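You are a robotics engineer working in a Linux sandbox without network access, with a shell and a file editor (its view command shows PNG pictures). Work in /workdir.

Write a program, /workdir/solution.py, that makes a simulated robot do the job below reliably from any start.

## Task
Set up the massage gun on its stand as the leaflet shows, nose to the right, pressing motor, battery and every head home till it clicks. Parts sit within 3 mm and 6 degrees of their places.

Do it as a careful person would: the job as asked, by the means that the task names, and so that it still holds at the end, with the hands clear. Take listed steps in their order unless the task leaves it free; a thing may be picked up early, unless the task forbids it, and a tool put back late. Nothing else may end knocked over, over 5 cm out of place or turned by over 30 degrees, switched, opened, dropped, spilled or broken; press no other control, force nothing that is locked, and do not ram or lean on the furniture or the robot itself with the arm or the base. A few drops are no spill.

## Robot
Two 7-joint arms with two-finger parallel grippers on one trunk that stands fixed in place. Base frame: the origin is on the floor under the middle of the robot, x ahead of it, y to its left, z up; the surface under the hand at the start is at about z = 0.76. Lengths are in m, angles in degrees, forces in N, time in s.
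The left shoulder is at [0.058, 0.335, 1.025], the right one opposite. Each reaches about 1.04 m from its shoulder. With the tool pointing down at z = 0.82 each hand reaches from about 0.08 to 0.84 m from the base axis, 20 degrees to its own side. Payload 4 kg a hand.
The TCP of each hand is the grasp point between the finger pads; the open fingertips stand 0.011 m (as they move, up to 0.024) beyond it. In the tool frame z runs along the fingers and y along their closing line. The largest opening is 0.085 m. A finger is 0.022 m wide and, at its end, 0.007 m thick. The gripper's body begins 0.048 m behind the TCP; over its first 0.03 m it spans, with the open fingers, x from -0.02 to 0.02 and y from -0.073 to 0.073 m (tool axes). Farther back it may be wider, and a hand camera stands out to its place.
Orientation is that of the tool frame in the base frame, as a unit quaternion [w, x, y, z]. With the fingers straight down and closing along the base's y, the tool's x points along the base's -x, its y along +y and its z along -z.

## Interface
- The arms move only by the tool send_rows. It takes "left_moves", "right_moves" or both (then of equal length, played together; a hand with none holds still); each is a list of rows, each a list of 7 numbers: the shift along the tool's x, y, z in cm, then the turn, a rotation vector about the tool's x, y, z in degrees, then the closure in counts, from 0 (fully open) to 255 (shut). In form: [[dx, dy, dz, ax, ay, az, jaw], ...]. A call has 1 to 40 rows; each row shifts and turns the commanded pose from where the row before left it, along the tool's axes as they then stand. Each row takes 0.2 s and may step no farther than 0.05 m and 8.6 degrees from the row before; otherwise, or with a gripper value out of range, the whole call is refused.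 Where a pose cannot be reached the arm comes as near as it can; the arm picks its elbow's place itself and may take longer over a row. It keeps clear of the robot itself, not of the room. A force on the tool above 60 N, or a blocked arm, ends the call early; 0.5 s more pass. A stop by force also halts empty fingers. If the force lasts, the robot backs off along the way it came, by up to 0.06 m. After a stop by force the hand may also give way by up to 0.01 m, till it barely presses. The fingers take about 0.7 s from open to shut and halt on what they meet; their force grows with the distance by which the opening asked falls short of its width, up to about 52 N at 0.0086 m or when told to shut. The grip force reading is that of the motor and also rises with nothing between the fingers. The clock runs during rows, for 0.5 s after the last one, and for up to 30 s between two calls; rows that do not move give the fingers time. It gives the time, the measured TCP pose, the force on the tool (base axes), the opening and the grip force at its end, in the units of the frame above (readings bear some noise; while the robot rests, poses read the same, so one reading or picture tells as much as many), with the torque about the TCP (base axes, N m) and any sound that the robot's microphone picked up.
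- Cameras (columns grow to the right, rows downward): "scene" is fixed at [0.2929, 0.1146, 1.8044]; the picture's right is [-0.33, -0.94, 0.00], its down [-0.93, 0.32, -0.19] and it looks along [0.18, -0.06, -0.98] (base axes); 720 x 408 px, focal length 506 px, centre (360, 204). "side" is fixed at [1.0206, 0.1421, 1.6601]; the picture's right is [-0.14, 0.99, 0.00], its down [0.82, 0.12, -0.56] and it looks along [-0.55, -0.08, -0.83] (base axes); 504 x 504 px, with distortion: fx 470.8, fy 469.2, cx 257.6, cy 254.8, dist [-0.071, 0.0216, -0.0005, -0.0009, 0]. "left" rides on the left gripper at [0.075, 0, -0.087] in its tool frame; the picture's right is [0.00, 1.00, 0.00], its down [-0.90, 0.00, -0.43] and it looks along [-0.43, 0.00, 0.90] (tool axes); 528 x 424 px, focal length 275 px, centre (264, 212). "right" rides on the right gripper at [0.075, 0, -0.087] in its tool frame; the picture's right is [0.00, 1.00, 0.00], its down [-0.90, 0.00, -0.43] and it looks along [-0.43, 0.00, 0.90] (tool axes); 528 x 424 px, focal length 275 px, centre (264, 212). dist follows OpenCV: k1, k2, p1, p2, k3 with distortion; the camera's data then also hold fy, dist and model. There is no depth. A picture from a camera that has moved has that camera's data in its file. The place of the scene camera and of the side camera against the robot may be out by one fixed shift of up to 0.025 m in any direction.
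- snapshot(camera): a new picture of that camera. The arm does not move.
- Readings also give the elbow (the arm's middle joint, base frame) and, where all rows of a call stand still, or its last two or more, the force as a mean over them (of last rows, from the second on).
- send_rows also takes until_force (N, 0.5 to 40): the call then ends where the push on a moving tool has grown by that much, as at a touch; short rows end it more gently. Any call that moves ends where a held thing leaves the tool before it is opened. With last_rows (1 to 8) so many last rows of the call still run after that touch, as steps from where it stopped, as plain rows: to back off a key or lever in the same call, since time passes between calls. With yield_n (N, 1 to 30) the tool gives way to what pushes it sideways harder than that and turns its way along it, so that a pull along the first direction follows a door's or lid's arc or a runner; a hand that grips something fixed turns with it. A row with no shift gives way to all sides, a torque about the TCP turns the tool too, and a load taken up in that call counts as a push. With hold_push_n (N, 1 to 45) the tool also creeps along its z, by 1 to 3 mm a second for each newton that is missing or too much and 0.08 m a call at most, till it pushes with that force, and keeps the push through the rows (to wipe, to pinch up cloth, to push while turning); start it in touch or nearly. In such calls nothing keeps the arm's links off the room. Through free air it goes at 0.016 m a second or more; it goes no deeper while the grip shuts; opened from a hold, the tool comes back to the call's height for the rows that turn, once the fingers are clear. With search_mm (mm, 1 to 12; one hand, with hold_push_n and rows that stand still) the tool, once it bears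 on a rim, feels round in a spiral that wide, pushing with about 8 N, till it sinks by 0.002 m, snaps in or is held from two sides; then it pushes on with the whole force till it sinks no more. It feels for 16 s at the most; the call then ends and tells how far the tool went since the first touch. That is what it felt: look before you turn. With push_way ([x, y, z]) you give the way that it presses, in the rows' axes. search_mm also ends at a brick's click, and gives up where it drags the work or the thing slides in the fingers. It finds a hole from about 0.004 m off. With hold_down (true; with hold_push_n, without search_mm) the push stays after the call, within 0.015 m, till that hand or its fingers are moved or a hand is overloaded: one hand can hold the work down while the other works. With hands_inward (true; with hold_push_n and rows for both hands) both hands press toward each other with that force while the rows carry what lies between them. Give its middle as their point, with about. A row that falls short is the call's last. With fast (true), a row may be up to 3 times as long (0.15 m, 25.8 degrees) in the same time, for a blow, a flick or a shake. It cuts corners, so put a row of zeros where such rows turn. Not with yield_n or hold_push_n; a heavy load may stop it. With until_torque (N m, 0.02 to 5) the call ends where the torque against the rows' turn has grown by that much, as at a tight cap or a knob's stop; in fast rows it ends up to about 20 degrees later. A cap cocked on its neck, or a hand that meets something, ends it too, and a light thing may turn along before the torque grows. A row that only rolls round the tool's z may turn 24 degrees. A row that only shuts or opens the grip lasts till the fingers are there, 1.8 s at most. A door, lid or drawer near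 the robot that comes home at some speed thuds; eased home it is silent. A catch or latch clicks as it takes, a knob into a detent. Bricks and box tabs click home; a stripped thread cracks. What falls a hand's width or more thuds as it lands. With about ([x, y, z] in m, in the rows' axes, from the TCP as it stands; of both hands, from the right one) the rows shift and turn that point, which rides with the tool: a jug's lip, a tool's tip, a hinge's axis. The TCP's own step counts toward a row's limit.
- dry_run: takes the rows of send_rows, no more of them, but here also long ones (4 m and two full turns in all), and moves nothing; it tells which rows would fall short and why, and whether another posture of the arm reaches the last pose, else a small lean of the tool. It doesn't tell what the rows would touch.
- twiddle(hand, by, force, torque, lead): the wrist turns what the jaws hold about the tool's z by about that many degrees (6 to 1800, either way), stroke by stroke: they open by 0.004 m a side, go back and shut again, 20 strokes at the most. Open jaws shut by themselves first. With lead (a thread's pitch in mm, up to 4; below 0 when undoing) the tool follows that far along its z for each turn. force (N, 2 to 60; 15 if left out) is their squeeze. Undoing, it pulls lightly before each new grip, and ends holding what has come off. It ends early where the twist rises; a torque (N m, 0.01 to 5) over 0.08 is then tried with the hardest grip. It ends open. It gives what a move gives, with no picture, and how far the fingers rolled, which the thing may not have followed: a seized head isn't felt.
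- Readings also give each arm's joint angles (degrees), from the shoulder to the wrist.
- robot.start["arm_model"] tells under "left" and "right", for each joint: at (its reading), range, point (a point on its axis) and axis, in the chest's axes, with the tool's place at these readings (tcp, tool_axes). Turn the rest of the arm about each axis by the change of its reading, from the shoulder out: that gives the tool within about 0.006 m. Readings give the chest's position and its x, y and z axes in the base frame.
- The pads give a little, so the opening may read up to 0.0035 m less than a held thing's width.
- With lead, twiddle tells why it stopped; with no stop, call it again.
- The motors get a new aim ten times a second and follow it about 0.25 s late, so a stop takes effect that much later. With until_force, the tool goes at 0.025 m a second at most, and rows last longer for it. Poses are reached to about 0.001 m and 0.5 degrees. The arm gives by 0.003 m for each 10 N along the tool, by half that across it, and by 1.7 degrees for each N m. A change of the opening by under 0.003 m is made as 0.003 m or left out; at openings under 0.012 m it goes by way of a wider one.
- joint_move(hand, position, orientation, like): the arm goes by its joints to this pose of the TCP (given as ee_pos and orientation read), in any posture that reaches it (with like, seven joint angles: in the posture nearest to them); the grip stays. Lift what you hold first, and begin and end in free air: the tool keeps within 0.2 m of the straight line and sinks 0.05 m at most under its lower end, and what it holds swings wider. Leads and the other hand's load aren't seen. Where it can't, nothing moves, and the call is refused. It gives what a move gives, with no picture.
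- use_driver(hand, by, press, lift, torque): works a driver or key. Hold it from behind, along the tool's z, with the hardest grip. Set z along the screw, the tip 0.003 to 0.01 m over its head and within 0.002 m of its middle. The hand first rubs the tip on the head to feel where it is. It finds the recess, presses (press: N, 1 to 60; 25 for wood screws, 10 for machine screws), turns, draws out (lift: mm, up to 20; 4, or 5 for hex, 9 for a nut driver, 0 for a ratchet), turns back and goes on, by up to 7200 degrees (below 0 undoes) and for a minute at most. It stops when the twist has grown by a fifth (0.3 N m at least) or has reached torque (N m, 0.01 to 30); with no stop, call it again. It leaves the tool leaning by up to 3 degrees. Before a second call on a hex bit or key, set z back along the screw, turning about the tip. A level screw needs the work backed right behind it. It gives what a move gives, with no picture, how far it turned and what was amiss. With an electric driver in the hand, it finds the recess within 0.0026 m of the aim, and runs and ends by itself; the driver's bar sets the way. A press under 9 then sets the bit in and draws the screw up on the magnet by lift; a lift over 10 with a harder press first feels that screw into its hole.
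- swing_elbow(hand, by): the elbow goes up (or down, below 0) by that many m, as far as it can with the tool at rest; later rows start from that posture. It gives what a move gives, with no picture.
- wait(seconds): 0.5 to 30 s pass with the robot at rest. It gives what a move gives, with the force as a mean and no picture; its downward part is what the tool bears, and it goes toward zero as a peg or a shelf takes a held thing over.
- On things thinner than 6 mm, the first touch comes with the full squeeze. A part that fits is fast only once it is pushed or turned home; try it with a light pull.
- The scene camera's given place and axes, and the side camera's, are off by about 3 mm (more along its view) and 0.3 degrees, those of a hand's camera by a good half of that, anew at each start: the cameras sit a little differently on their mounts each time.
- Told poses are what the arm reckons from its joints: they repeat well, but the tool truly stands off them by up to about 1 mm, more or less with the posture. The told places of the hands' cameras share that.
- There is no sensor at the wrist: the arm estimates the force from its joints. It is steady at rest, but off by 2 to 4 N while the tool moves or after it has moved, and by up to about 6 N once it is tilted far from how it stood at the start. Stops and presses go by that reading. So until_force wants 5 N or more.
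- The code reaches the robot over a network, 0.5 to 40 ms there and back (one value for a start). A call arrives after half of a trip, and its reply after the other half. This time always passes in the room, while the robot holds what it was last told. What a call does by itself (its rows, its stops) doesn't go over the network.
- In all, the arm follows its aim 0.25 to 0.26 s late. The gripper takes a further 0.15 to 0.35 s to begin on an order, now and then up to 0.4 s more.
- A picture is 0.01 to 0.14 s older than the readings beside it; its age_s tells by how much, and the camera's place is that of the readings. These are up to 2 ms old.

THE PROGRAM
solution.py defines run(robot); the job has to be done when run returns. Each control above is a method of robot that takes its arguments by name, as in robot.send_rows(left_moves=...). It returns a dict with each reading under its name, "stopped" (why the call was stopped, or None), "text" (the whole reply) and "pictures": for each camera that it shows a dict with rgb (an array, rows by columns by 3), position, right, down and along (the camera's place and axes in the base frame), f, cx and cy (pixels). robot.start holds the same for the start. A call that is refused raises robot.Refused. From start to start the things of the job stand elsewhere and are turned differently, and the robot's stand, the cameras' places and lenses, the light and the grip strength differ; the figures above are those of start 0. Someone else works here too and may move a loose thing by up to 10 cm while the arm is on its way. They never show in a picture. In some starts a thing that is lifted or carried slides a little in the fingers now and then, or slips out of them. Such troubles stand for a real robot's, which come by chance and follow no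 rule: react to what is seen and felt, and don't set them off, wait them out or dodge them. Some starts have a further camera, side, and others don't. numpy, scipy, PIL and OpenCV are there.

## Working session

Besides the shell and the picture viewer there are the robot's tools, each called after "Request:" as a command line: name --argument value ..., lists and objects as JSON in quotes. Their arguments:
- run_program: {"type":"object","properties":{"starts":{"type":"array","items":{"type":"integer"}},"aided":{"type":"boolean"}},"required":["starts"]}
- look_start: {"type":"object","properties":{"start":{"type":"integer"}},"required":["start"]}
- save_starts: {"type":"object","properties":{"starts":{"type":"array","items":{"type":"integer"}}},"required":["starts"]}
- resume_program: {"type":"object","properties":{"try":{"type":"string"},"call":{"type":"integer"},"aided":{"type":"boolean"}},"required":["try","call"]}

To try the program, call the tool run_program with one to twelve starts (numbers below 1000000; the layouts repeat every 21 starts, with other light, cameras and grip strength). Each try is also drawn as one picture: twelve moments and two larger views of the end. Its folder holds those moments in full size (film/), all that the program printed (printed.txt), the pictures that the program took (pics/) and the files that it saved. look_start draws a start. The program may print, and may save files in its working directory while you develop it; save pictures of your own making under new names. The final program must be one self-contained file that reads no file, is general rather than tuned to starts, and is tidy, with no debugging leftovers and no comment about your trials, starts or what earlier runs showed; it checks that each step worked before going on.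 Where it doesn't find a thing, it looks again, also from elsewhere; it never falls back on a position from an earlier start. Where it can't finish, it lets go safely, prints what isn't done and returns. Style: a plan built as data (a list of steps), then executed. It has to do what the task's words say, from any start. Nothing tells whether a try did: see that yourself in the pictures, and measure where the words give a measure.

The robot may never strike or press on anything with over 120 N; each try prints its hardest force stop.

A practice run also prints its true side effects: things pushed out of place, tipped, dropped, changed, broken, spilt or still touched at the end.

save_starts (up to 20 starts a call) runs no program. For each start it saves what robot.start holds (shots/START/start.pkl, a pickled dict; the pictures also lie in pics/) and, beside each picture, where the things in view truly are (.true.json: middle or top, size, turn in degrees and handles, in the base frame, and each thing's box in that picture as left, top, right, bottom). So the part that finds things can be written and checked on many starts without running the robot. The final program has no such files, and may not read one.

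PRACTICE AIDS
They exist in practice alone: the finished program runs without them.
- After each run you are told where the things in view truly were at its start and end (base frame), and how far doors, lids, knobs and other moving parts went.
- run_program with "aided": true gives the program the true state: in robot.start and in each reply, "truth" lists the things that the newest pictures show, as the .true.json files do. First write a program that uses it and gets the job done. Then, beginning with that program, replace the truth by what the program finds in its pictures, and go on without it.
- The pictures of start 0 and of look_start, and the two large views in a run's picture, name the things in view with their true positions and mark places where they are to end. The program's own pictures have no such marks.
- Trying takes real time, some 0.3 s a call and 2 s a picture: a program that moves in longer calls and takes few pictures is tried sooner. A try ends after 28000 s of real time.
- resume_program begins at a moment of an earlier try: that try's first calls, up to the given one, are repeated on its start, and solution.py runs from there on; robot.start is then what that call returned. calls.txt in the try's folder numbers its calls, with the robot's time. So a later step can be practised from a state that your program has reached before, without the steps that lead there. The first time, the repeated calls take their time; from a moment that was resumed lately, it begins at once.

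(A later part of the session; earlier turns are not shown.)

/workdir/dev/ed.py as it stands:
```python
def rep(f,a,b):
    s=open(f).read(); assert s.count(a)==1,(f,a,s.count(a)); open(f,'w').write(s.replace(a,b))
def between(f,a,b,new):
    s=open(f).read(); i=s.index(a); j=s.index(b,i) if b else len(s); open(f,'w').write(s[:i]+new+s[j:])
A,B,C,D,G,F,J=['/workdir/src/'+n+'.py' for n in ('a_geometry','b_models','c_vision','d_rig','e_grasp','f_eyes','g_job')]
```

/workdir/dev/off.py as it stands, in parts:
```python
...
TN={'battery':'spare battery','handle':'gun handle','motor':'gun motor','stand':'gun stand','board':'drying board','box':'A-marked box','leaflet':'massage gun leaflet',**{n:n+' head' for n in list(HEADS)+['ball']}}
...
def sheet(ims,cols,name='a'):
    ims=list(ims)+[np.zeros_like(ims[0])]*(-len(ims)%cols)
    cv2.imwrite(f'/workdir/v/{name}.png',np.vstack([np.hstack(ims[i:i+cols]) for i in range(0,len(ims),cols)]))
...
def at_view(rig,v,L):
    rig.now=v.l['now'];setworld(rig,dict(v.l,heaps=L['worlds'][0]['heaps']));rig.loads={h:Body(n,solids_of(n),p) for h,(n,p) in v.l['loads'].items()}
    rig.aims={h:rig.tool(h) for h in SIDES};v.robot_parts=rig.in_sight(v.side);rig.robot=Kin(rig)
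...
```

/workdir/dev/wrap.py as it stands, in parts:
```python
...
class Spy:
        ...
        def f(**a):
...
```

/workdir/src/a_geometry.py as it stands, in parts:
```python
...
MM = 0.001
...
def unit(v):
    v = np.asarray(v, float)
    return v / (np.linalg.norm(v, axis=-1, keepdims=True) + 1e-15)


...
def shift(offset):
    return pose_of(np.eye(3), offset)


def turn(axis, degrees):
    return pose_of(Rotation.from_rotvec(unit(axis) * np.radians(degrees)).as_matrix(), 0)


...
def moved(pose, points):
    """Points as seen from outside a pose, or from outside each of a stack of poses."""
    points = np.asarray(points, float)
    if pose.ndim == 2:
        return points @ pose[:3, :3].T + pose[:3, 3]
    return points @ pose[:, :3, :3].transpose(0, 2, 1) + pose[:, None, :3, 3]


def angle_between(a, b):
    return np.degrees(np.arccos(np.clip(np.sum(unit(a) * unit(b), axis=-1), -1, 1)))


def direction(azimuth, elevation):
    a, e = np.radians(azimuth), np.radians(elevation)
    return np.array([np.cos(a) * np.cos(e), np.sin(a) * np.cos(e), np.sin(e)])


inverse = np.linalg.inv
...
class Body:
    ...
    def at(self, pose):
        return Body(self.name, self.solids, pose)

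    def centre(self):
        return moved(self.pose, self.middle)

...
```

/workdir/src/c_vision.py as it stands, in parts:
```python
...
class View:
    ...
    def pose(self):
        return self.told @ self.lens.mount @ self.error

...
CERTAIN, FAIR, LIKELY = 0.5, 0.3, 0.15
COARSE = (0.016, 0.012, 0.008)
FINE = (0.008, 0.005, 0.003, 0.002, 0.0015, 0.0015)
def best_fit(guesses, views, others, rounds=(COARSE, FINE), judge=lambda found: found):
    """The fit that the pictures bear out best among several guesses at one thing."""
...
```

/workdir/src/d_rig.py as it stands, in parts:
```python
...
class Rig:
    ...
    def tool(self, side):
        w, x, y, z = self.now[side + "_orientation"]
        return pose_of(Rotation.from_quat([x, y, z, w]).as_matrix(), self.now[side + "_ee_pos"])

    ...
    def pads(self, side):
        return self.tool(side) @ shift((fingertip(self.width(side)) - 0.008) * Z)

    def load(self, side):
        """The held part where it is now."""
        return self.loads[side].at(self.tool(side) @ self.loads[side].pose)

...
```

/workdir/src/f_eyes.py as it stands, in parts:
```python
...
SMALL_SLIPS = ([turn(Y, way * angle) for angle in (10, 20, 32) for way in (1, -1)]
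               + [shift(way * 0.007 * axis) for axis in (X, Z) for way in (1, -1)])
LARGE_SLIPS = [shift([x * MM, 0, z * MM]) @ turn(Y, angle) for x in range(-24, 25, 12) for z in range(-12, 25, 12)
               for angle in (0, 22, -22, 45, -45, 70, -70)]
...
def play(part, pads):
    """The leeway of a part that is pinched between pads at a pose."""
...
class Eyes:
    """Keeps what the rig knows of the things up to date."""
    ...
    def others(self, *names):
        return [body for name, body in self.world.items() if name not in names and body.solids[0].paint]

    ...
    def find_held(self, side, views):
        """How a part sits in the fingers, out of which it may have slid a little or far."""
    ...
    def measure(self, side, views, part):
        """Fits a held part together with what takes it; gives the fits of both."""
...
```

```bash
cd /workdir; for s in 21 25 26 34; do echo "== $s"; grep -B4 -A5 '!!' runs/028_start$s/notes.txt | cut -c1-330; done; echo == 31; grep -B3 -A6 'wedge isn' runs/028_start31/notes.txt | cut -c1-250
```

```text
== 21
[695 1053s] locate flat q0.62 err[-0.5 -0.3 0.2] t74/75
[695 1053s] next_move flat direct r1.1 p60 z44 w38+20
[705 1066s] grasp flat w38.0/38 err[-0.5 0.4 0.5] t74/75
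[708 1070s]    * joint_move  stopped (right hand): the held thing left the tool; the commanded pose is now the measured one
[708 1073s] !! the right arm was stopped on its way
[723 1092s] locate flat q0.68 err[0.3 -0.1 0.3] t73/75
[732 1104s] locate flat q0.62 err[0.0 0.1 0.4] t74/75
[732 1104s] next_move flat direct r1.0 p60 z43 w38+20
[739 1114s] grasp flat w37.5/38 err[0.1 0.1 1.2] t74/75
[758 1141s] measure flat n2 q0.56 host0.63 chg 0.7mm 2.2deg off[1.5 1.2 60.2] 2.3deg err[0.5 -0.8 -0.2] t2/1
== 25
[34 46s] locate battery q0.36 err[-1.2 -0.2 -1.8] t89/90
[34 46s] locate ball q0.57 err[2.5 0.6 -0.6] t0/0
[61 109s] locate battery q0.51 err[-0.6 -0.9 -0.6] t91/90
[61 109s] next_move NONE
[61 109s] !! no grasp gets at the battery
[67 127s] locate battery q0.53 err[-0.7 -0.8 -0.3] t91/90
[67 127s] next_move battery DETOUR r5.3 p105 z15 w38+7
[80 158s] grasp battery w37.8/38 err[0.1 -0.9 -1.2] t91/90
[88 170s]    * send_rows 9 stopped in row 10 (right hand): the held thing left the tool; the commanded pose is now the measured one
[89 173s] !! the battery has slipped out of the fingers
[106 194s] locate battery q0.51 err[0.1 -1.2 -1.6] t89/90
[115 208s] locate battery q0.56 err[-1.2 -1.3 -1.9] t90/90
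[115 208s] next_move battery direct r1.2 p45 z52 w38+20
[123 220s] grasp battery w37.4/38 err[-1.3 -1.0 -1.8] t90/90
[146 255s] measure battery n2 q0.86 host0.67 chg 1.1mm 3.1deg off[0.7 2.8 59.9] 3.0deg err[1.3 -0.7 -0.4] t3/1
== 26
[62 115s] locate bullet q0.74 err[0.3 -0.6 -0.3] t0/0
[62 115s] next_move battery DETOUR r3.0 p90 z36 w72+14
[70 129s] grasp battery w71.9/72 err[0.5 -0.1 -1.3] t89/90
[78 142s]    * joint_move  stopped (right hand): the held thing left the tool; the commanded pose is now the measured one
[78 144s] !! the right arm was stopped on its way
[92 161s] locate battery q0.55 err[0.9 0.4 -0.6] t88/90
[104 180s] locate battery q0.54 err[0.6 -0.3 -0.4] t90/90
[104 180s] next_move battery direct r1.2 p60 z52 w38+20
[115 198s] grasp battery w38.1/38 err[0.7 -0.3 -0.3] t89/90
[132 222s] measure battery n2 q0.75 host0.83 chg 0.2mm 0.8deg off[0.1 -0.2 60.2] 0.8deg err[0.8 -0.4 -0.4] t1/1
--
[347 528s] grasp fork w35.6/35 err[0.6 0.6 0.4] t89/89
[366 558s] measure fork n2 q0.53 host0.72 chg 0.7mm 2.0deg off[1.2 -1.2 59.0] 1.8deg err[0.0 0.4 0.5] t1/1
[367 558s]    * send_rows 9 stopped in row 7 (left hand): the held thing left the tool; the commanded pose is now the measured one
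[371 562s] measure fork n2 q-0.98 host0.74 chg 0.1mm 0.1deg off[0.5 0.3 32.1] 0.5deg err[-59.9 23.8 38.7] t0/100
[371 562s] !! the fork can't be made out in the fingers
[395 596s] locate fork q0.48 err[-0.0 0.4 0.4] t100/100
[408 617s] locate fork q0.51 err[0.4 -0.9 0.2] t100/100
[408 617s] next_move fork DETOUR r5.5 p135 z10 w16+20
[422 641s] grasp fork w16.1/16 err[0.4 -0.8 0.0] t100/100
[437 666s]    * send_rows 6 touch
== 34
[117 185s] locate fork q0.58 err[0.4 0.0 -0.8] t111/111
[117 185s] next_move handle direct r0.3 p0 z82 w42+20
[129 205s] grasp handle w42.1/42 err[0.1 -0.7 -0.7] t0/0
[141 222s] measure handle n2 q0.20 host0.71 chg 8.6mm 0.8deg off[0.6 -0.6 68.6] 0.8deg err[0.5 -0.9 34.1] t1/1
[141 222s] !! the handle has slid in the fingers
[149 228s] measure handle n2 q0.18 host0.70 chg 2.8mm 0.6deg off[0.7 -1.5 62.8] 0.8deg err[0.7 -1.1 37.2] t1/0
[154 232s] measure handle n2 q0.06 host0.73 chg 0.2mm 0.6deg off[1.0 0.3 38.3] 0.7deg err[-0.4 -0.1 37.6] t1/1
[186 274s] enter handle F2:38.2/[-0.2 -0.9]/0.3 | F4:38.0/[1.1 -0.4]/0.8 | F3:38.3/[-1.1 0.1]/0.5 | F3:38.1/[0.1 0.8]/0.3 | F1:37.8/[-0.2 -0.6]/0.6 | F2:38.2/[-0.9 1.3]/0.6 | F1:38.0/[0.6 -0.4]/0.3 | F4:38.0/[1.6 -0.6]/0.5 | F1:38.0/[1.1 0.5]/0.4 | F1:38.0/[0.5 0.8]/0.6 | F2:38.3/[-0.9 2.1]/0.6 | F2:38.1/[-0.2 -0.5]/0.5 | F1:37.
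[186 274s] !! the handle doesn't find its way in
[195 282s] measure handle n2 q0.30 host0.71 chg 5.1mm 1.7deg off[1.6 -0.2 64.7] 1.7deg err[0.2 -0.5 43.0] t2/1
[195 282s] !! the handle has slid in the fingers
[202 290s]    * send_rows 9 touch
[206 298s] lay_down 
[214 306s] locate handle q0.53 err[-0.2 -0.1 -0.9] t0/0
[223 316s] locate handle q0.54 err[-0.1 -0.1 -0.4] t0/0
[223 316s] locate flat q0.91 err[0.3 -0.2 -0.7] t0/0
== 31
[682 1104s] locate thumb q0.79 err[-1.3 0.7 -1.0] t0/0
[682 1104s] locate cushion q0.60 err[0.6 -2.2 -1.9] t0/0
[682 1104s] next_move wedge direct l2.5 p45 z52 w34+20
[694 1125s] !! the wedge isn't where it was
[701 1132s] locate wedge q0.73 err[-1.3 1.5 -0.8] t0/0
[701 1132s] locate thumb q0.84 err[-1.5 1.6 -0.2] t0/0
[701 1132s] locate cushion q0.85 err[-1.6 2.2 -0.1] t0/0
[701 1132s] next_move wedge direct l2.4 p45 z52 w34+20
[711 1146s] grasp wedge w34.1/34 err[-1.3 2.0 -0.4] t1/0
[727 1171s] measure wedge n2 q0.69 host0.69 chg 0.6mm 0.5deg off[1.2 0.0 60.5] 0.6deg err[2.1 0.4 -0.9] t0/1
```

```bash
cd /workdir; cat dev/t21.py; grep -n 'LIKELY\|FAIR' src/c_vision.py | head -3; OMP_NUM_THREADS=1 python3 dev/t21.py 028_start34:141 026_start6:185
```

```text
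exec(open('/workdir/dev/off.py').read())
# shows in-hand measurements at given calls: run:call ...
ims=[]
for arg in sys.argv[1:]:
 run,c=arg.split(':');c=int(c)
 rig,V,L=load(run,True)
 for i,v in enumerate(V):
    if v.side in v.l['loads'] and abs(v.l['call']-c)<3:
        views=[v]+[w for w in V[i+1:i+2] if w.side!=v.side and w.l['loads']]
        for w in views[::-1]: at_view(rig,w,L)
        if len(views)>1: rig.now=views[1].l['now']
        e=Eyes(rig);part=rig.load(v.side);pads=rig.pads(v.side)
        guesses=[part.at(pads@slip@inverse(pads)@part.pose) for slip in [np.eye(4),*SMALL_SLIPS]]
        fits=[fit([(g,play(g,pads))],views,e.others(),FINE[1:-1])[0] for g in guesses]
        print(v.l['call'],[(round(f.evidence),round(deviation(f.body.pose,part.pose,part)[1])) for f in fits])
        f,h=e.measure(v.side,views,e.find_held(v.side,views));b=f.body;d=deviation(v.as_told(b.pose),part.pose,part)
        print(v.l['call'],part.name,len(views),f"q{f.quality:.2f} host{h.quality:.2f} chg {d[0]*1000:.1f} {d[1]:.1f}",err(b,views[-1].l['truth']))
        for w in views:
            half=int(0.07*w.focal/np.linalg.norm(w.eye-b.centre()));ims.append(cv2.resize(draw(w,[b],e.others(),zoom=200/half,half=half),(400,400)))
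sheet(ims,4)
260:CERTAIN, FAIR, LIKELY = 0.5, 0.3, 0.15
460:        enough = FAIR if stage in (as_before, in_holders) and kind.paint in DULL else CERTAINTraceback (most recent call last):
  File "/workdir/dev/t21.py", line 20, in <module>
    sheet(ims,4)
    ~~~~~^^^^^^^
  File "<string>", line 46, in sheet
IndexError: list index out of range
```

```bash
cd /workdir; python3 - <<'P'
import pickle
for r in ('028_start34','026_start6','026_start20'):
    L=pickle.load(open(f'runs/{r}/log.pkl','rb'))
    print(r,[(l['call'],l['side'][0]) for l in L['log'] if any(n=='handle' for n,_ in l['loads'].values())])
P
sed -n 150,345p src/c_vision.py
```

```text
028_start34 [(136, 'r'), (141, 'l'), (146, 'r'), (149, 'l'), (152, 'r'), (154, 'l'), (192, 'r'), (195, 'l'), (239, 'r'), (252, 'l'), (255, 'r'), (257, 'l')]
026_start6 [(182, 'r'), (185, 'l'), (188, 'r'), (190, 'l'), (205, 'r'), (208, 'l'), (211, 'r'), (213, 'l'), (248, 'l'), (251, 'r'), (254, 'l'), (256, 'r')]
026_start20 [(128, 'r'), (131, 'l'), (134, 'r'), (136, 'l'), (169, 'r'), (172, 'l'), (175, 'r'), (177, 'l')]
    rays = view.rays(np.vstack([pixels - 0.8 * normals, pixels + 1.5 * normals]))
    own_depths, own = first_hits([body], view.eye, rays)
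    depths, foreign = first_hits([b for b in others + view.robot_parts if b.name != body.name], view.eye, rays)
    paints = np.array([solid.paint for solid in owners])
    beyond = np.array([solid and solid.paint for solid in np.where(own_depths < depths, own, foreign)[count:]])
    in_front = own_depths[:count] < np.minimum(depths[:count], depths[count:]) + 0.003
    lit = clearance([b for b in view.robot_parts if b.name == "hand"], points[:, None], 0.01) > SHADE
    keep = view.inside(pixels) & (own[:count] == owners) & (beyond != paints) & in_front & lit
    return points[keep], normals[keep], paints[keep], beyond[keep]


Edges = namedtuple("Edges", "points normals offsets weights evidence")


def find_edges(body, view, others, reach):
    """Where the picture shows a body's outline, searched for up to `reach` m to both sides of it."""
    points, normals, paints, beyond = outline(body, view, others)
    if not len(points):
        return Edges(points, normals, *np.zeros((3, 0)))
    scale = view.focal / np.linalg.norm(points - view.eye, axis=1)
    spread = np.maximum(1.3, reach * scale / 2)[:, None]
    half = int(min(40, 2 * spread.max())) + 5
    steps = np.arange(-half, half + 1.0)
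    lines = view.project(points)[:, None] + steps[:, None] * normals[:, None]
    tangents = (normals[:, ::-1] * [1, -1])[:, None]
    colours = (view.colours(lines - 0.8 * tangents) + view.colours(lines + 0.8 * tangents)) / 2
    on_table = (paints == "black") & np.equal(beyond, None)
    if on_table.any():
        colours[on_table] = np.mean([view.colours((lines + step * tangents)[on_table], True) for step in (-2, 0, 2)], 0)
    match, loose_match = np.zeros((2, *colours.shape[:2]), np.float32)
    for paint in set(paints):
        match[paints == paint] = likeness(colours[paints == paint], paint)
        loose_match[paints == paint] = likeness(colours[paints == paint], paint, SLACK)
    within = (np.roll(loose_match, 2, 1) + np.roll(loose_match, 3, 1)) / 2
    without = (np.roll(match, -2, 1) + np.roll(match, -3, 1)) / 2
    slope = np.linalg.norm(np.roll(colours, -1, 1) - np.roll(colours, 1, 1)
                           + 0.4 * (np.roll(colours, -2, 1) - np.roll(colours, 2, 1)), axis=-1)
    before, after = np.roll(slope, 1, 1), np.roll(slope, -1, 1)
    contrast = np.linalg.norm(np.roll(colours, -2, 1) + np.roll(colours, -3, 1)
                              - np.roll(colours, 2, 1) - np.roll(colours, 3, 1), axis=-1) / 2
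    dull = (np.isin(paints, DULL) | (paints == "white") & (beyond == "grey"))[:, None]
    faint, doubt = np.where(on_table[:, None], 0.06, 0.1), np.select([on_table[:, None], dull], [0.3, 0.6], 0.9)
    quality = contrast ** 2 / (contrast ** 2 + faint ** 2) * within * (1 - doubt * without)
    quality *= (slope >= before) & (slope > after) & (np.abs(steps) < half - 2) & view.inside(lines, 1)
    score = quality * np.exp(-0.5 * (steps / spread) ** 2)
    best = np.arange(len(points)), score.argmax(1)
    fine = (after - before)[best] / (2 * np.maximum((2 * slope - before - after)[best], 1e-6))
    evidence = score[best] - (1 - within[:, half]) - np.where(dull[:, 0], 0, (within * without)[:, half])
    return Edges(points, normals, steps[best[1]] + np.clip(fine, -0.5, 0.5), np.sqrt(score * quality)[best], evidence)


def leeway(millimetres, degrees):
    """How far a pose may be out, along and about its own axes."""
    return np.diag(np.r_[np.broadcast_to(millimetres, 3) * MM, np.radians(np.broadcast_to(degrees, 3))])


FREE, UPRIGHT, STEADY = leeway(15, 25), leeway((15, 15, 2), (1, 1, 25)), leeway((3, 3, 0.3), (0.1, 0.1, 1))
ARM_ERROR, MOUNT_ERROR = leeway(0.6, 0.08), leeway(2, 0.2)
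Fit = namedtuple("Fit", "body evidence quality")


def fit(guesses, views, others, reaches, calibrate=False):
    """Moves bodies, each given with its leeway, till their outlines lie on the pictures' edges.

    The views may shift a little too; with `calibrate`, so may the cameras on their mounts.
    """
    bodies = [body for body, _ in guesses]
    lenses = list(dict.fromkeys(view.lens for view in views)) if calibrate else []
    scales = block_diag(*[give for _, give in guesses], *[ARM_ERROR] * len(views), *[MOUNT_ERROR] * len(lenses))
    state = np.zeros((len(scales) // 6, 6))
    first_view, first_lens = len(bodies), len(bodies) + len(views)
    for i, lens in enumerate(lenses):
        state[first_lens + i] = twist_of(lens.mount)
    for view in views:
        view.error = np.eye(4)
    for reach in reaches:
        rows, offsets, weights, tolerances, evidence = [], [], [], [], [[] for _ in bodies]
        for (b, body), (v, view) in itertools.product(enumerate(bodies), enumerate(views)):
            edges = find_edges(body, view, others + bodies[:b] + bodies[b + 1:], reach)
            local = moved(inverse(view.pose), edges.points)
            slant = -np.sum(edges.normals * local[:, :2], axis=1) / local[:, 2]
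            gradient = np.c_[edges.normals, slant] * view.focal / local[:, 2:]
            own = gradient @ view.pose[:3, :3].T @ body.pose[:3, :3]
            row = np.zeros((len(local), len(state), 6))
            row[:, b] = np.c_[own, np.cross(moved(inverse(body.pose), edges.points) - body.middle, own)]
            row[:, first_view + v] = -np.c_[gradient, np.cross(local, gradient)]
            if calibrate:
                row[:, first_lens + lenses.index(view.lens)] = row[:, first_view + v]
            rows.append(row.reshape(len(local), state.size) @ scales)
            offsets.append(edges.offsets)
            weights.append(edges.weights)
            tolerances.append(np.maximum(0.5, reach * view.focal / local[:, 2] / 4))
            evidence[b] += list(edges.evidence)
        rows, offsets, weights, tolerances = map(np.concatenate, (rows, offsets, weights, tolerances))
        step = np.zeros(state.size)
        for widen in (3, 2, 1, 1):
            trust = weights / (1 + ((offsets - rows @ step) / (widen * tolerances)) ** 2) / (2 * tolerances) ** 2
            step = np.linalg.solve(rows.T * trust @ rows + np.eye(state.size),
                                   rows.T * trust @ offsets - np.linalg.solve(scales, state.ravel()))
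        step = (scales @ step).reshape(-1, 6)
        state += step
        bodies = [body.at(body.pose @ shift(body.middle) @ twist(change) @ shift(-body.middle))
                  for body, change in zip(bodies, step)]
        for view, error in zip(views, state[first_view:]):
            view.error = twist(error)
        for lens, mount in zip(lenses, state[first_lens:]):
            lens.mount = twist(mount)
    return [Fit(body, np.sum(found), np.sum(found) / max(len(found), 25)) for body, found in zip(bodies, evidence)]


CERTAIN, FAIR, LIKELY = 0.5, 0.3, 0.15
COARSE = (0.016, 0.012, 0.008)
FINE = (0.008, 0.005, 0.003, 0.002, 0.0015, 0.0015)


def best_fit(guesses, views, others, rounds=(COARSE, FINE), judge=lambda found: found):
    """The fit that the pictures bear out best among several guesses at one thing."""
    fits = []
    for reaches in rounds:
        fits = [(judge(fit([guess], views, others, reaches)[0]), guess[1]) for guess in guesses]
        fits.sort(key=lambda pair: -pair[0].evidence)
        guesses = [(found.body, give) for found, give in fits[:5]]
    return fits[0][0] if fits else None


CELL = 0.005
NEARBY = 0.16
GRID = np.stack(np.meshgrid(np.arange(0.35, 1.1, CELL), np.arange(-0.75, 0.8, CELL), [0.0], indexing="ij"), -1)[:, :, 0]


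def paint_maps(views, paint, heights, ignore=()):
    """For each height, a map of how well the views agree on a paint; that of known bodies is left out."""
    layers = []
    for view in views:
        image = likeness(cv2.blur(view.rgb * view.lens.gains, (2, 2)), paint)
        if paint == "black":
            image *= np.clip(1 - 15 * cv2.GaussianBlur(np.nan_to_num(view.specks), (0, 0), 3), 0, 1)
        for body in ignore:
            image[view.mask([s for s in body.solids if s.paint in LOOK_ALIKES.get(paint, [paint])], body.pose, 1)] = 0
        points = np.concatenate([GRID + height * Z for height in heights])
        layers.append(view.overhead(image, points).reshape(len(heights), *GRID.shape[:2]))
    return (np.nansum(layers, 0) / np.maximum(np.isfinite(layers).sum(0), min(2, len(views)))).astype(np.float32)


def covered(body):
    """The cells of a map on which a body stands."""
    return body.gaps((GRID + (TABLE_Z + 0.005) * Z).reshape(-1, 3), 0.01).reshape(GRID.shape[:2]) < 0


def peaks(scores, count, spacing):
    """The layer and the place of the highest points in a stack of maps."""
    scores = scores.copy()
    for _ in range(count):
        layer, i, j = np.unravel_index(scores.argmax(), scores.shape)
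        if scores[layer, i, j] < 0.05:
            return
        yield layer, GRID[i, j]
        scores[:, np.linalg.norm(GRID - GRID[i, j], axis=-1) < spacing] = 0


def search(views, body, pieces, base, headings, ignore=()):
    """Likely poses of a large upright body that stands at a known height, by the paints of some pieces."""
    size = int(np.linalg.norm(body.high[:2]) / CELL) + 8
    offsets = np.stack(np.meshgrid(*[np.arange(-size, size + 1) * CELL] * 2, [0.0], indexing="ij"), -1)[:, :, 0]
    scores = np.zeros((len(headings), *GRID.shape[:2]), np.float32)
    for solid in pieces:
        low, high = solid.low[2], solid.high[2]
        levels = np.arange(high - min(0.01, (high - low) / 2), low, -0.06)
        for level, layer in zip(levels, paint_maps(views, solid.paint, base + levels, ignore)):
            for score, heading in zip(scores, headings):
                local = offsets @ turn(Z, heading)[:3, :3] + level * Z
                gaps = (local @ solid.normals.T + solid.offsets)[..., np.abs(solid.normals[:, 2]) < 0.9].max(-1)
                inner, outer = (gaps < 0.003) & (gaps > -0.025), (gaps > 0.003) & (gaps < 0.025)
                kernel = (inner / inner.sum() - outer / outer.sum()) / len(levels) / len(pieces)
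                score += cv2.filter2D(layer, -1, kernel.astype(np.float32))
    guesses = [body.at(shift(place + base * Z) @ turn(Z, headings[i])) for i, place in peaks(scores, 12, 0.025)]
    return [guess for guess in guesses if guess.solids[0].paint == "wood" or all(
        np.linalg.norm(guess.centre() - known.centre()) > 0.18 for known in ignore)][:8]


def spots(layer, round_ones):
    """How much each cell of a map stands out from its surroundings, or from those on any side."""
    if not round_ones:
        return cv2.GaussianBlur(layer, (0, 0), 0.006 / CELL) - cv2.GaussianBlur(layer, (0, 0), 0.022 / CELL)
    layer = cv2.GaussianBlur(layer, (0, 0), 0.009 / CELL)
    steps = [np.round(0.04 / CELL * direction(azimuth, 0)[:2]).astype(int) for azimuth in range(0, 180, 30)]
    return layer - np.max([np.roll(layer, step, (0, 1)) + np.roll(layer, -step, (0, 1)) for step in steps], axis=0) / 2


def sightings(views, paint, heights, ignore, near, foot=0):
    """Points where the views agree on a small patch of a paint, best with black `foot` m under it."""
    scores = np.array([spots(layer, paint == "black") for layer in paint_maps(views, paint, heights, ignore)])
    if foot:
        scores *= 0.3 + 0.7 * np.minimum(*(paint_maps(views, "black", heights - share * foot) for share in (0.7, 1.3)))
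    if near is not None:
        scores[:, np.linalg.norm(GRID[..., :2] - near[:2], axis=-1) > NEARBY] = 0
```

```bash
cd /workdir; OMP_NUM_THREADS=1 python3 dev/t21.py 028_start34:136 026_start6:182 026_start20:128 028_start34:239
```

```text
136 [(15, 1), (14, 8), (-6, 8), (3, 20), (-8, 20), (-3, 34), (-53, 31), (-14, 1), (19, 4), (20, 0), (30, 1)]
136 handle 2 q0.20 host0.71 chg 8.9 0.8 err[ 0.48 -0.91 34.06] tilt0.9/1
182 [(52, 1), (10, 10), (41, 8), (5, 22), (19, 15), (-30, 32), (-18, 30), (50, 3), (35, 3), (54, 1), (40, 1)]
182 handle 2 q0.23 host0.79 chg 3.5 3.8 err[ 2.56  3.19 12.77] tilt3.9/0
128 [(81, 1), (79, 1), (77, 0), (3, 19), (-36, 13), (-6, 31), (-71, 36), (-16, 6), (86, 1), (23, 0), (79, 0)]
128 handle 2 q0.44 host0.72 chg 2.8 0.9 err[0.45 0.38 2.2 ] tilt0.8/0
239 [(96, 0), (59, 5), (94, 0), (25, 19), (-1, 18), (-2, 32), (-43, 32), (95, 0), (12, 5), (96, 0), (33, 1)]
239 handle 2 q0.47 host0.70 chg 1.8 0.1 err[ 0.67  0.29 -0.51] tilt0.2/0
```

View /workdir/v/a.png

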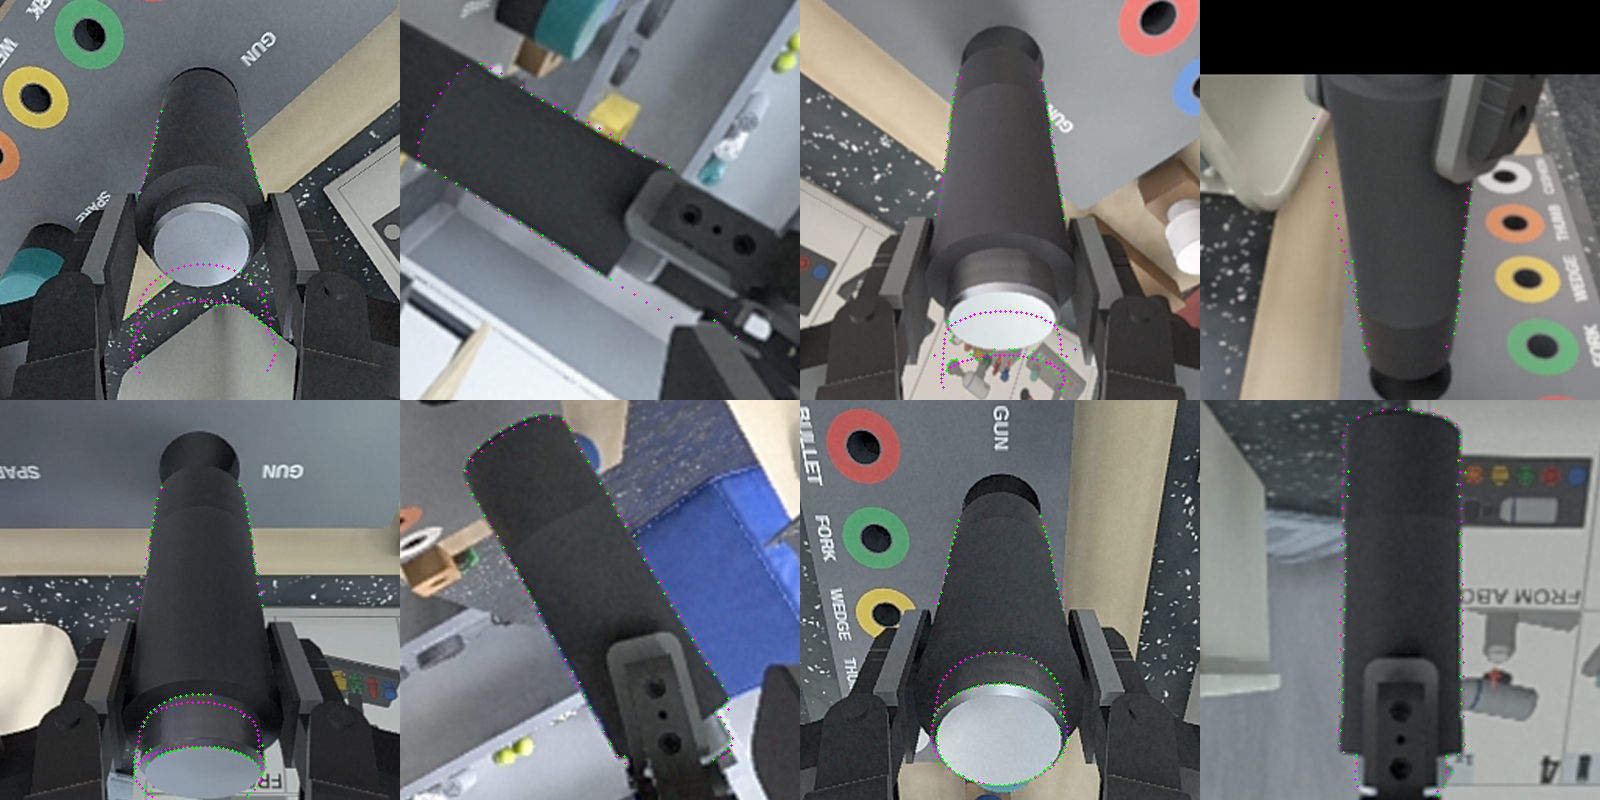

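```bash
cd /workdir; cat dev/t34.py; ls keep runs | tr '\n' ' '; du -sh runs keep; df -h . | tail -1
```

```text
exec(open('/workdir/dev/off.py').read())
# finds parts afresh in the first overviews
names=sys.argv[1].split(',')
for run in sys.argv[2:]:
  rig,V,L=load(run,True);vs=V[:6];w=[w for w in L['worlds'] if w['tag']=='survey'][0];setworld(rig,w);e=Eyes(rig);out=[]
  for n in names:
    f=locate(Body(n,part_solids(n)),vs,e.others(n));T=w['truth']
    c=moved(f.body.pose,[0.003,0,0.033]) if n=='motor' else f.body.centre()
    out.append(f"{n[:3]} q{f.quality:.2f} e{np.linalg.norm(c-T[TN[n]]['centre'])*1000:.0f} s{speckled(f.body,vs):.3f}")
  print(run,' | '.join(out))
keep: 018_start0 018_start10 018_start2 018_start4 018_start5 018_start8 019_start10 019_start11 019_start12 019_start13 019_start14 019_start15 019_start16 019_start5 020_start14 020_start17 020_start18 026_start1 026_start11 026_start19 026_start20 026_start3 026_start6 026_start7 026_start9 028_start21 028_start23 028_start25 028_start26 028_start27 028_start29 028_start31 028_start32 028_start33 028_start34 W0.pkl W1.pkl W10.pkl W2.pkl W3.pkl W4.pkl W5.pkl W6.pkl W7.pkl W8.pkl W9.pkl  runs: 003_start11 004_start17 005_start15 006_start15 007_start15 008_start10 009_start0 009_start1 009_start2 009_start4 010_start0 010_start1 010_start10 010_start2 010_start3 010_start4 010_start5 010_start6 010_start7 010_start8 010_start9 011_start15 011_start7 012_start11 013_start0 013_start1 013_start10 013_start11 013_start13 013_start3 013_start5 013_start8 014_start10 015_start10 016_start0 017_start0 018_start0 018_start10 018_start2 018_start4 018_start5 018_start8 019_start10 019_start11 019_start12 019_start13 019_start14 019_start15 019_start16 019_start5 020_start14 020_start17 020_start18 021_start14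 022_start14 023_start14 024_start14 025_start14 026_start1 026_start11 026_start19 026_start20 026_start3 026_start6 026_start7 026_start9 027_start6 028_start21 028_start23 028_start25 028_start26 028_start27 028_start29 028_start31 028_start32 028_start33 028_start34 1.8G	runs
1.5G	keep
/dev/vda        252G  6.4G   75G   8% /
```

```bash
cd /workdir; cat > dev/t50.py <<'P'
exec(open('/workdir/dev/off.py').read())
# in-hand search under made-up slips: t50 names runs...
names=sys.argv[1].split(',');rng=np.random.default_rng(1)
for run in sys.argv[2:]:
 rig,V,L=load(run,True);out=[];seen=set()
 for i,v in enumerate(V):
    if v.side in v.l['loads'] and v.tag.startswith('insert') and v.l['loads'][v.side][0] in names and v.l['loads'][v.side][0] not in seen:
        name=v.l['loads'][v.side][0];seen.add(name)
        views=[v]+list(itertools.takewhile(lambda w:w.side!=v.side and w.l['loads'],V[i+1:i+3]))
        T=views[-1].l['truth'][TN[name]];res=[]
        for k in range(3):
            for w in views[::-1]: at_view(rig,w,L)
            rig.now=views[-1].l['now'];e=Eyes(rig);pads=rig.pads(v.side)
            if k:
                up=pads[:3,:3].T@Z*[1,0,1];up=unit(unit(up)+rng.normal(0,0.3,3)*[1,0,1])
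                slip=shift(up*rng.uniform(4,24)*MM)@turn(Y,rng.normal(0,12)*(k==2))
                p=rig.load(v.side);rig.loads[v.side]=p.at(inverse(rig.tool(v.side))@pads@slip@inverse(pads)@p.pose)
            t0=time.time();f,h=e.measure(v.side,views,e.find_held(v.side,views));b=f.body
            c=moved(b.pose,[0.003,0,0.033]) if name=='motor' else b.centre()
            d=np.linalg.norm(c-T['centre'])*1000;a=abs(angle_between(b.pose[:3,2],Z)-T['tilt'])
            res.append(f"{'**' if d>3.5 or a>5 else ''}{d:.0f}/{a:.0f}q{f.quality:.2f}t{time.time()-t0:.0f}")
        out.append(name[:3]+' '+' '.join(res))
 print(run[4:],' | '.join(out),flush=True)
P
export OMP_NUM_THREADS=1; A=battery,handle,motor,fork,wedge,thumb,cushion,bullet,flat,ball
(timeout 550 python3 dev/t50.py $A 028_start34 028_start21 028_start23 > v/o1.txt &  timeout 550 python3 dev/t50.py $A 026_start6 026_start20 028_start25 > v/o2.txt; wait); cat v/o1.txt v/o2.txt
```

```text
start34 bat 1/0q0.67t1 1/0q0.67t7 1/0q0.67t1 | han **34/0q0.20t1 **44/0q0.30t1 **34/0q0.18t1 | mot 1/0q0.36t1 1/0q0.35t8 1/0q0.36t1 | bal 0/1q0.70t4 **3/9q0.66t12 1/0q0.69t4 | for 1/3q0.51t1 1/3q0.50t9 1/3q0.50t10 | wed 1/0q0.67t1 0/0q0.67t1 1/0q0.67t10 | thu 1/1q0.49t1 1/0q0.50t8 1/0q0.49t8 | cus 1/1q0.54t1 1/1q0.53t8 1/1q0.53t8 | bul 0/0q0.68t1 0/0q0.69t9 0/0q0.68t1 | fla 1/0q0.69t1 1/0q0.68t1 1/0q0.69t10
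start21 bat 1/1q0.53t1 1/1q0.53t8 1/0q0.53t1 | han 1/0q0.56t2 **15/1q0.29t1 **11/1q0.33t1 | mot 1/3q0.33t1 1/0q0.35t10 0/0q0.35t9 | bal 1/0q0.70t4 1/0q0.70t12 1/0q0.70t16 | for 1/0q0.50t1 1/0q0.50t2 1/0q0.51t1 | wed 2/1q0.74t1 2/1q0.74t1 2/1q0.74t9 | thu 1/2q0.58t1 1/2q0.60t9 1/2q0.58t9 | cus 1/0q0.70t1 1/0q0.70t1 1/1q0.70t1 | bul 0/2q0.57t1 0/2q0.56t1 0/2q0.56t9 | fla 1/1q0.56t1 1/1q0.56t1 1/1q0.56t1
start23 bat 1/0q0.61t1 1/0q0.62t7 1/0q0.61t1 | han 0/0q0.54t1 **7/4q0.24t1 0/0q0.54t1 | mot 0/1q0.35t1 0/1q0.35t11 0/1q0.35t2 | bal 1/0q0.66t3 **12/22q0.21t4 1/0q0.66t4 | for 1/0q0.44t1 1/0q0.45t1 1/0q0.43t10 | wed 1/2q0.75t1 **8/1q0.26t1 **8/1q0.26t1 | thu 1/0q0.63t1 1/0q0.63t1 1/0q0.61t1 | cus 1/1q0.68t1 2/1q0.68t8 2/1q0.68t1 | bul 1/1q0.56t1 1/2q0.55t9 1/1q0.56t1 | fla 1/0q0.75t1 1/0q0.75t1 1/0q0.75t1
start6 han **13/4q0.23t1 **37/1q0.40t1 **29/3q0.36t1 | mot 1/0q0.27t1 1/0q0.27t9 2/0q0.26t1 | bal 0/1q0.64t3 0/1q0.64t12 0/1q0.64t3 | for 1/0q0.44t1 1/0q0.44t1 1/0q0.44t1 | wed 1/1q0.71t1 1/1q0.71t8 1/1q0.71t8 | thu 0/2q0.51t1 0/2q0.52t1 0/2q0.53t8 | cus 1/1q0.48t1 1/1q0.48t9 1/1q0.49t8 | fla 2/0q0.68t1 2/0q0.69t7 2/0q0.68t8 | bat 1/1q0.44t1 1/1q0.43t7 1/1q0.44t8 | bul 1/1q0.68t1 1/1q0.68t1 1/1q0.66t8
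start20 bat 1/1q0.52t1 1/0q0.52t8 1/1q0.51t1 | han 2/1q0.44t1 **13/1q0.41t1 **6/3q0.28t1 | mot 1/0q0.31t1 1/2q0.34t10 1/2q0.34t9 | bal 1/0q0.60t4 1/0q0.60t13 1/1q0.60t3 | for 1/0q0.53t1 1/0q0.54t9 1/0q0.53t1 | wed 1/1q0.65t1 1/1q0.65t1 1/0q0.65t8 | thu 1/0q0.55t1 2/0q0.54t10 2/0q0.55t9 | cus 1/1q0.79t1 1/1q0.79t1 **5/13q0.34t1 | bul 0/1q0.51t1 0/1q0.52t1 0/1q0.51t9 | fla 0/1q0.69t1 0/1q0.69t1 0/1q0.70t9
start25 bat 2/2q0.86t1 3/5q0.86t7 1/2q0.86t1 | han 2/1q0.55t1 **14/5q0.37t1 2/1q0.55t1 | mot 1/1q0.46t1 1/1q0.47t9 0/1q0.46t1 | bal 1/1q0.70t4 1/1q0.72t14 1/1q0.70t4 | for 1/1q0.59t1 1/1q0.59t1 1/1q0.60t11 | wed 2/2q0.72t1 1/2q0.67t1 2/3q0.70t7 | thu 1/1q0.53t1 1/1q0.53t1 1/1q0.53t1 | cus 1/1q0.84t1 1/1q0.84t8 1/1q0.83t1 | bul 1/0q0.74t1 1/0q0.73t8 1/0q0.74t1 | fla 1/0q0.74t1 1/0q0.73t1 1/1q0.74t1
```

```bash
cd /workdir; python3 - <<'P'
exec(open('dev/ed.py').read())
between(F,'ROLLS = [','\n\ndef apart','''# Slips that a part's shape lends itself to, in its own axes: the ball rolls, the handle slides along.
OWN_SLIPS = {"ball": [shift(0.053 * Z) @ turn(direction(azimuth, 0), angle) @ shift(-0.053 * Z)
                      for angle, spacing in ((14, 60), (30, 30), (48, 30)) for azimuth in range(0, 360, spacing)],
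             "handle": [shift(z * MM * Z) for z in range(-45, 16, 4)]}
''')
between(F,'        def tried(slips, rounds, scale):','        return best.body\n\n    def measure','''        def slipped(slips):
            return [pads @ slip @ inverse(pads) @ part.pose for slip in slips]

        def tried(poses, rounds, scale):
            guesses = [(part.at(pose), scale * play(part.at(pose), pads)) for pose in poses]
            return best_fit(guesses, views, self.others(), rounds, judge)

        best = tried([part.pose], [FINE[1:-1]], 1)
        small = slipped(SMALL_SLIPS) + [part.pose @ slip for slip in OWN_SLIPS.get(part.name, [])]
        for poses, rounds, scale in ((small, [FINE[1:-1]], 1), (slipped(LARGE_SLIPS), (COARSE, FINE), 2)):
            found = tried(poses, rounds, scale)
            if found.evidence > best.evidence + 8:
                best = found
            if best.quality > FAIR:
                break
''')
P
sed -n 20,34p src/f_eyes.py
export OMP_NUM_THREADS=1; A=battery,handle,motor,fork,wedge,thumb,cushion,bullet,flat,ball
(timeout 560 python3 dev/t50.py $A 028_start34 028_start21 028_start23 > v/o1.txt &  timeout 560 python3 dev/t50.py $A 026_start6 026_start20 028_start25 > v/o2.txt; wait); cat v/o1.txt v/o2.txt | tr '|' '\n' | grep 'han\|\*\|mot'
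```

```text
HOST_GIVE = {"handle": leeway((0.6, 0.6, 0.3), (0.3, 0.3, 0.01)), "motor": leeway((1.5, 1.5, 0.5), (0.6, 0.6, 5))}
# How a part may slip between the pads, in the tool's axes: a little, and by the steps that are tried besides.
PINCHED, PINCHED_BALL = leeway((3, 0.5, 3), (2, 6, 2)), leeway((3, 0.5, 3), 6)
SMALL_SLIPS = ([turn(Y, way * angle) for angle in (10, 20, 32) for way in (1, -1)]
               + [shift(way * 0.007 * axis) for axis in (X, Z) for way in (1, -1)])
LARGE_SLIPS = [shift([x * MM, 0, z * MM]) @ turn(Y, angle) for x in range(-24, 25, 12) for z in range(-12, 25, 12)
               for angle in (0, 22, -22, 45, -45, 70, -70)]
# Slips that a part's shape lends itself to, in its own axes: the ball rolls, the handle slides along.
OWN_SLIPS = {"ball": [shift(0.053 * Z) @ turn(direction(azimuth, 0), angle) @ shift(-0.053 * Z)
                      for angle, spacing in ((14, 60), (30, 30), (48, 30)) for azimuth in range(0, 360, spacing)],
             "handle": [shift(z * MM * Z) for z in range(-45, 16, 4)]}


def apart(a, b):
    return np.linalg.norm(a.centre() - b.centre())
 han 2/0q0.47t2 1/0q0.50t2 1/0q0.50t2 
 mot 1/0q0.36t1 1/0q0.35t11 1/0q0.36t1 
 bal 0/1q0.70t4 **3/9q0.66t15 1/0q0.69t6 
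 han 1/0q0.57t2 1/0q0.57t2 1/0q0.56t2 
 mot 1/3q0.33t1 1/0q0.35t10 0/0q0.35t8 
 han 0/0q0.54t2 **5/4q0.38t2 0/0q0.54t2 
 mot 0/1q0.35t1 0/1q0.35t10 0/1q0.35t1 
start6 han 1/0q0.43t2 1/0q0.43t2 1/0q0.43t1 
 mot 1/0q0.27t9 1/0q0.27t11 2/0q0.26t10 
 han 2/1q0.43t1 2/1q0.45t2 2/1q0.46t10 
 mot 1/0q0.31t1 1/2q0.34t9 1/2q0.34t10 
 han 2/1q0.55t2 1/1q0.55t2 2/1q0.55t2 
 mot 1/1q0.46t1 1/1q0.47t10 0/1q0.46t1 
```

```bash
cd /workdir; cat dev/t41.py; grep -n 'battery' runs/028_start29/notes.txt runs/018_start4/notes.txt runs/018_start8/notes.txt | cut -c1-170 | head -40; OMP_NUM_THREADS=1 python3 - <<'P'
exec(open('/workdir/dev/off.py').read())
rig,V,L=load('028_start25',True)
vs=[v for v in V if 50<v.l['call']<=80]
print([(v.l['call'],v.side) for v in vs])
sheet([(v.rgb[:,:,::-1]**0.8*255).astype(np.uint8) for v in vs],3)
P
```

```text
exec(open('/workdir/dev/off.py').read())
rig,V,L=load(sys.argv[1],True)
print('box',L['worlds'][0]['world']['box'][:3,3],yaw(L['worlds'][0]['world']['box']),[ (v.l['call'],v.l['truth'].get(TN['box'],{}).get('centre')) for v in V[:16] if TN['box'] in v.l['truth']][:6])
ims=[]
for c in map(int,sys.argv[2:]):
    v=min(V,key=lambda v:abs(v.l['call']-c));at_view(rig,v,L)
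    im=(v.rgb[:,:,::-1]**0.8*255).astype(np.uint8).copy()
    b=Body('box',box_solids(),L['worlds'][0]['world']['box'])
    for s in b.solids:
        P=moved(b.pose,s.points);ok=(P-v.eye)@v.pose[:3,2]>0.01 if hasattr(v,'pose') else np.ones(len(P),bool)
        for p in v.project(P[ok]): cv2.circle(im,tuple(np.clip(p,-9999,9999).round().astype(int).tolist()),2,(255,0,255),-1)
    cv2.putText(im,str(v.l['call']),(5,20),0,0.7,(0,255,255),2);ims.append(im)
sheet(ims,3)
runs/028_start29/notes.txt:9:[35 48s] locate battery q0.43 err[1.7 -0.4 -0.5] t90/90
runs/028_start29/notes.txt:11:[68 121s] locate battery q0.50 err[-0.1 0.6 0.2] t90/90
runs/028_start29/notes.txt:12:[68 121s] next_move battery DETOUR r2.7 p90 z36 w72+14
runs/028_start29/notes.txt:13:[77 136s] grasp battery w72.1/72 err[-0.6 0.6 0.6] t90/90
runs/028_start29/notes.txt:16:[97 165s] locate battery q0.50 err[-0.1 -0.2 0.5] t90/90
runs/028_start29/notes.txt:17:[97 165s] next_move battery direct r1.0 p30 z48 w38+20
runs/028_start29/notes.txt:18:[107 184s] grasp battery w37.6/38 err[-1.0 0.7 0.4] t90/90
runs/028_start29/notes.txt:19:[125 211s] measure battery n2 q0.64 host0.81 chg 1.5mm 0.3deg off[0.6 1.1 59.1] 0.2deg err[-0.1 -0.4 0.5] t0/0
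runs/028_start29/notes.txt:20:[130 215s] measure battery n2 q0.64 host0.80 chg 0.3mm 0.5deg off[-0.0 0.1 34.7] 0.5deg err[-0.1 -0.3 0.1] t0/0
runs/028_start29/notes.txt:21:[132 220s] enter battery F3:7.3/[0.0 -0.0]/0.3 True
runs/028_start29/notes.txt:22:[138 225s] press battery F5:7.3/[0.0 -0.2]/0.2 | F9:7.3/[0.0 -0.2]/0.2 | F7:4.6/[0.2 -0.2]/0.2 | F8:1.5/[-0.1 -0.0]/0.3 | F11:-0.0/[-0.2 -0.
runs/028_start29/notes.txt:23:[141 231s] install DONE battery
runs/028_start29/notes.txt:119:[775 1126s] verify battery:0.2mm 0.3deg handle:0.9mm 0.4deg motor:0.9mm 1.2deg ball:0.8mm 0.2deg fork:0.4mm 0.6deg wedge:0.8mm 2.0deg thumb
runs/018_start4/notes.txt:9:[18 36s] locate battery q0.25 err[-6.1 -0.6 5.7] t94/90
runs/018_start4/notes.txt:11:[39 94s] locate battery q0.43 err[-0.6 -0.1 0.2] t91/90
runs/018_start4/notes.txt:12:[39 94s] next_move battery DETOUR r3.6 p105 z31 w38+20
runs/018_start4/notes.txt:13:[46 113s] grasp battery w38.0/38 err[0.2 -0.1 -0.3] t91/90
runs/018_start4/notes.txt:16:[63 143s] locate battery q0.47 err[-0.2 0.2 -1.0] t90/90
runs/018_start4/notes.txt:17:[63 143s] next_move battery direct r0.9 p45 z50 w38+20
runs/018_start4/notes.txt:18:[70 156s] grasp battery w37.7/38 err[-0.1 0.3 -0.7] t90/90
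runs/018_start4/notes.txt:19:[82 179s] measure battery n2 host0.59 chg 1.5mm 0.6deg off[2.0 -0.8 58.8] 0.7deg err[-0.8 -0.8 -1.1] t1/0
runs/018_start4/notes.txt:20:[87 184s] measure battery n2 host0.60 chg 0.7mm 1.1deg off[0.5 0.1 34.4] 1.0deg err[-0.5 -1.0 -1.4] t1/1
runs/018_start4/notes.txt:22:[90 191s] enter battery 9:23.0/0.9/0.2 | FEEL:5.4/1.6/1.6 True
runs/018_start4/notes.txt:23:[91 194s] press battery 20:-1.4/1.0/2.0 click True
runs/018_start4/notes.txt:24:[94 199s] install DONE battery
runs/018_start4/notes.txt:127:[554 1022s] verify battery:0.8mm 0.8deg handle:0.5mm 0.1deg motor:1.0mm 1.0deg ball:1.1mm 1.1deg fork:0.4mm 0.4deg wedge:0.9mm 0.9deg thumb:
runs/018_start8/notes.txt:9:[19 36s] locate battery q0.43 err[-2.5 1.7 0.5] t88/90
runs/018_start8/notes.txt:11:[43 103s] locate battery q0.46 err[-0.6 1.9 -1.0] t90/90
runs/018_start8/notes.txt:12:[43 103s] next_move battery DETOUR r5.7 p90 z56 w38+7
runs/018_start8/notes.txt:15:[52 123s] MISS battery off(tool) [0.5 4.2 -42.1] F [-1.1 0.7 1.8] w45.1 z [0.3 -0.0 -1.0] err[-1.0 1.6 -0.6] t90/90
runs/018_start8/notes.txt:16:[55 128s] !! the fingers missed the battery
runs/018_start8/notes.txt:17:[62 139s] locate battery q0.47 err[-1.1 1.5 -0.4] t90/90
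runs/018_start8/notes.txt:18:[62 139s] next_move battery DETOUR r5.6 p90 z56 w38+7
runs/018_start8/notes.txt:19:[71 159s] grasp battery w37.5/38 err[-0.3 1.5 -0.3] t90/90
runs/018_start8/notes.txt:26:[95 204s] locate battery q0.43 err[-0.0 0.9 -0.4] t89/90
runs/018_start8/notes.txt:27:[95 204s] next_move battery direct r1.2 p60 z41 w38+20
runs/018_start8/notes.txt:28:[102 220s] grasp battery w38.1/38 err[0.0 1.0 -0.2] t89/90
runs/018_start8/notes.txt:29:[113 242s] measure battery n2 host0.82 chg 0.7mm 0.5deg off[0.7 -0.2 60.4] 0.4deg err[-0.2 1.6 -0.1] t0/1
runs/018_start8/notes.txt:30:[118 246s] measure battery n2 host0.80 chg 0.8mm 0.5deg off[0.3 -0.1 35.1] 0.4deg err[-0.5 1.4 -0.6] t0/0
runs/018_start8/notes.txt:31:[120 251s] enter battery 9:7.2/0.5/0.3 True
[(52, 'right'), (58, 'right'), (61, 'right'), (64, 'right'), (67, 'right'), (77, 'right')]
```

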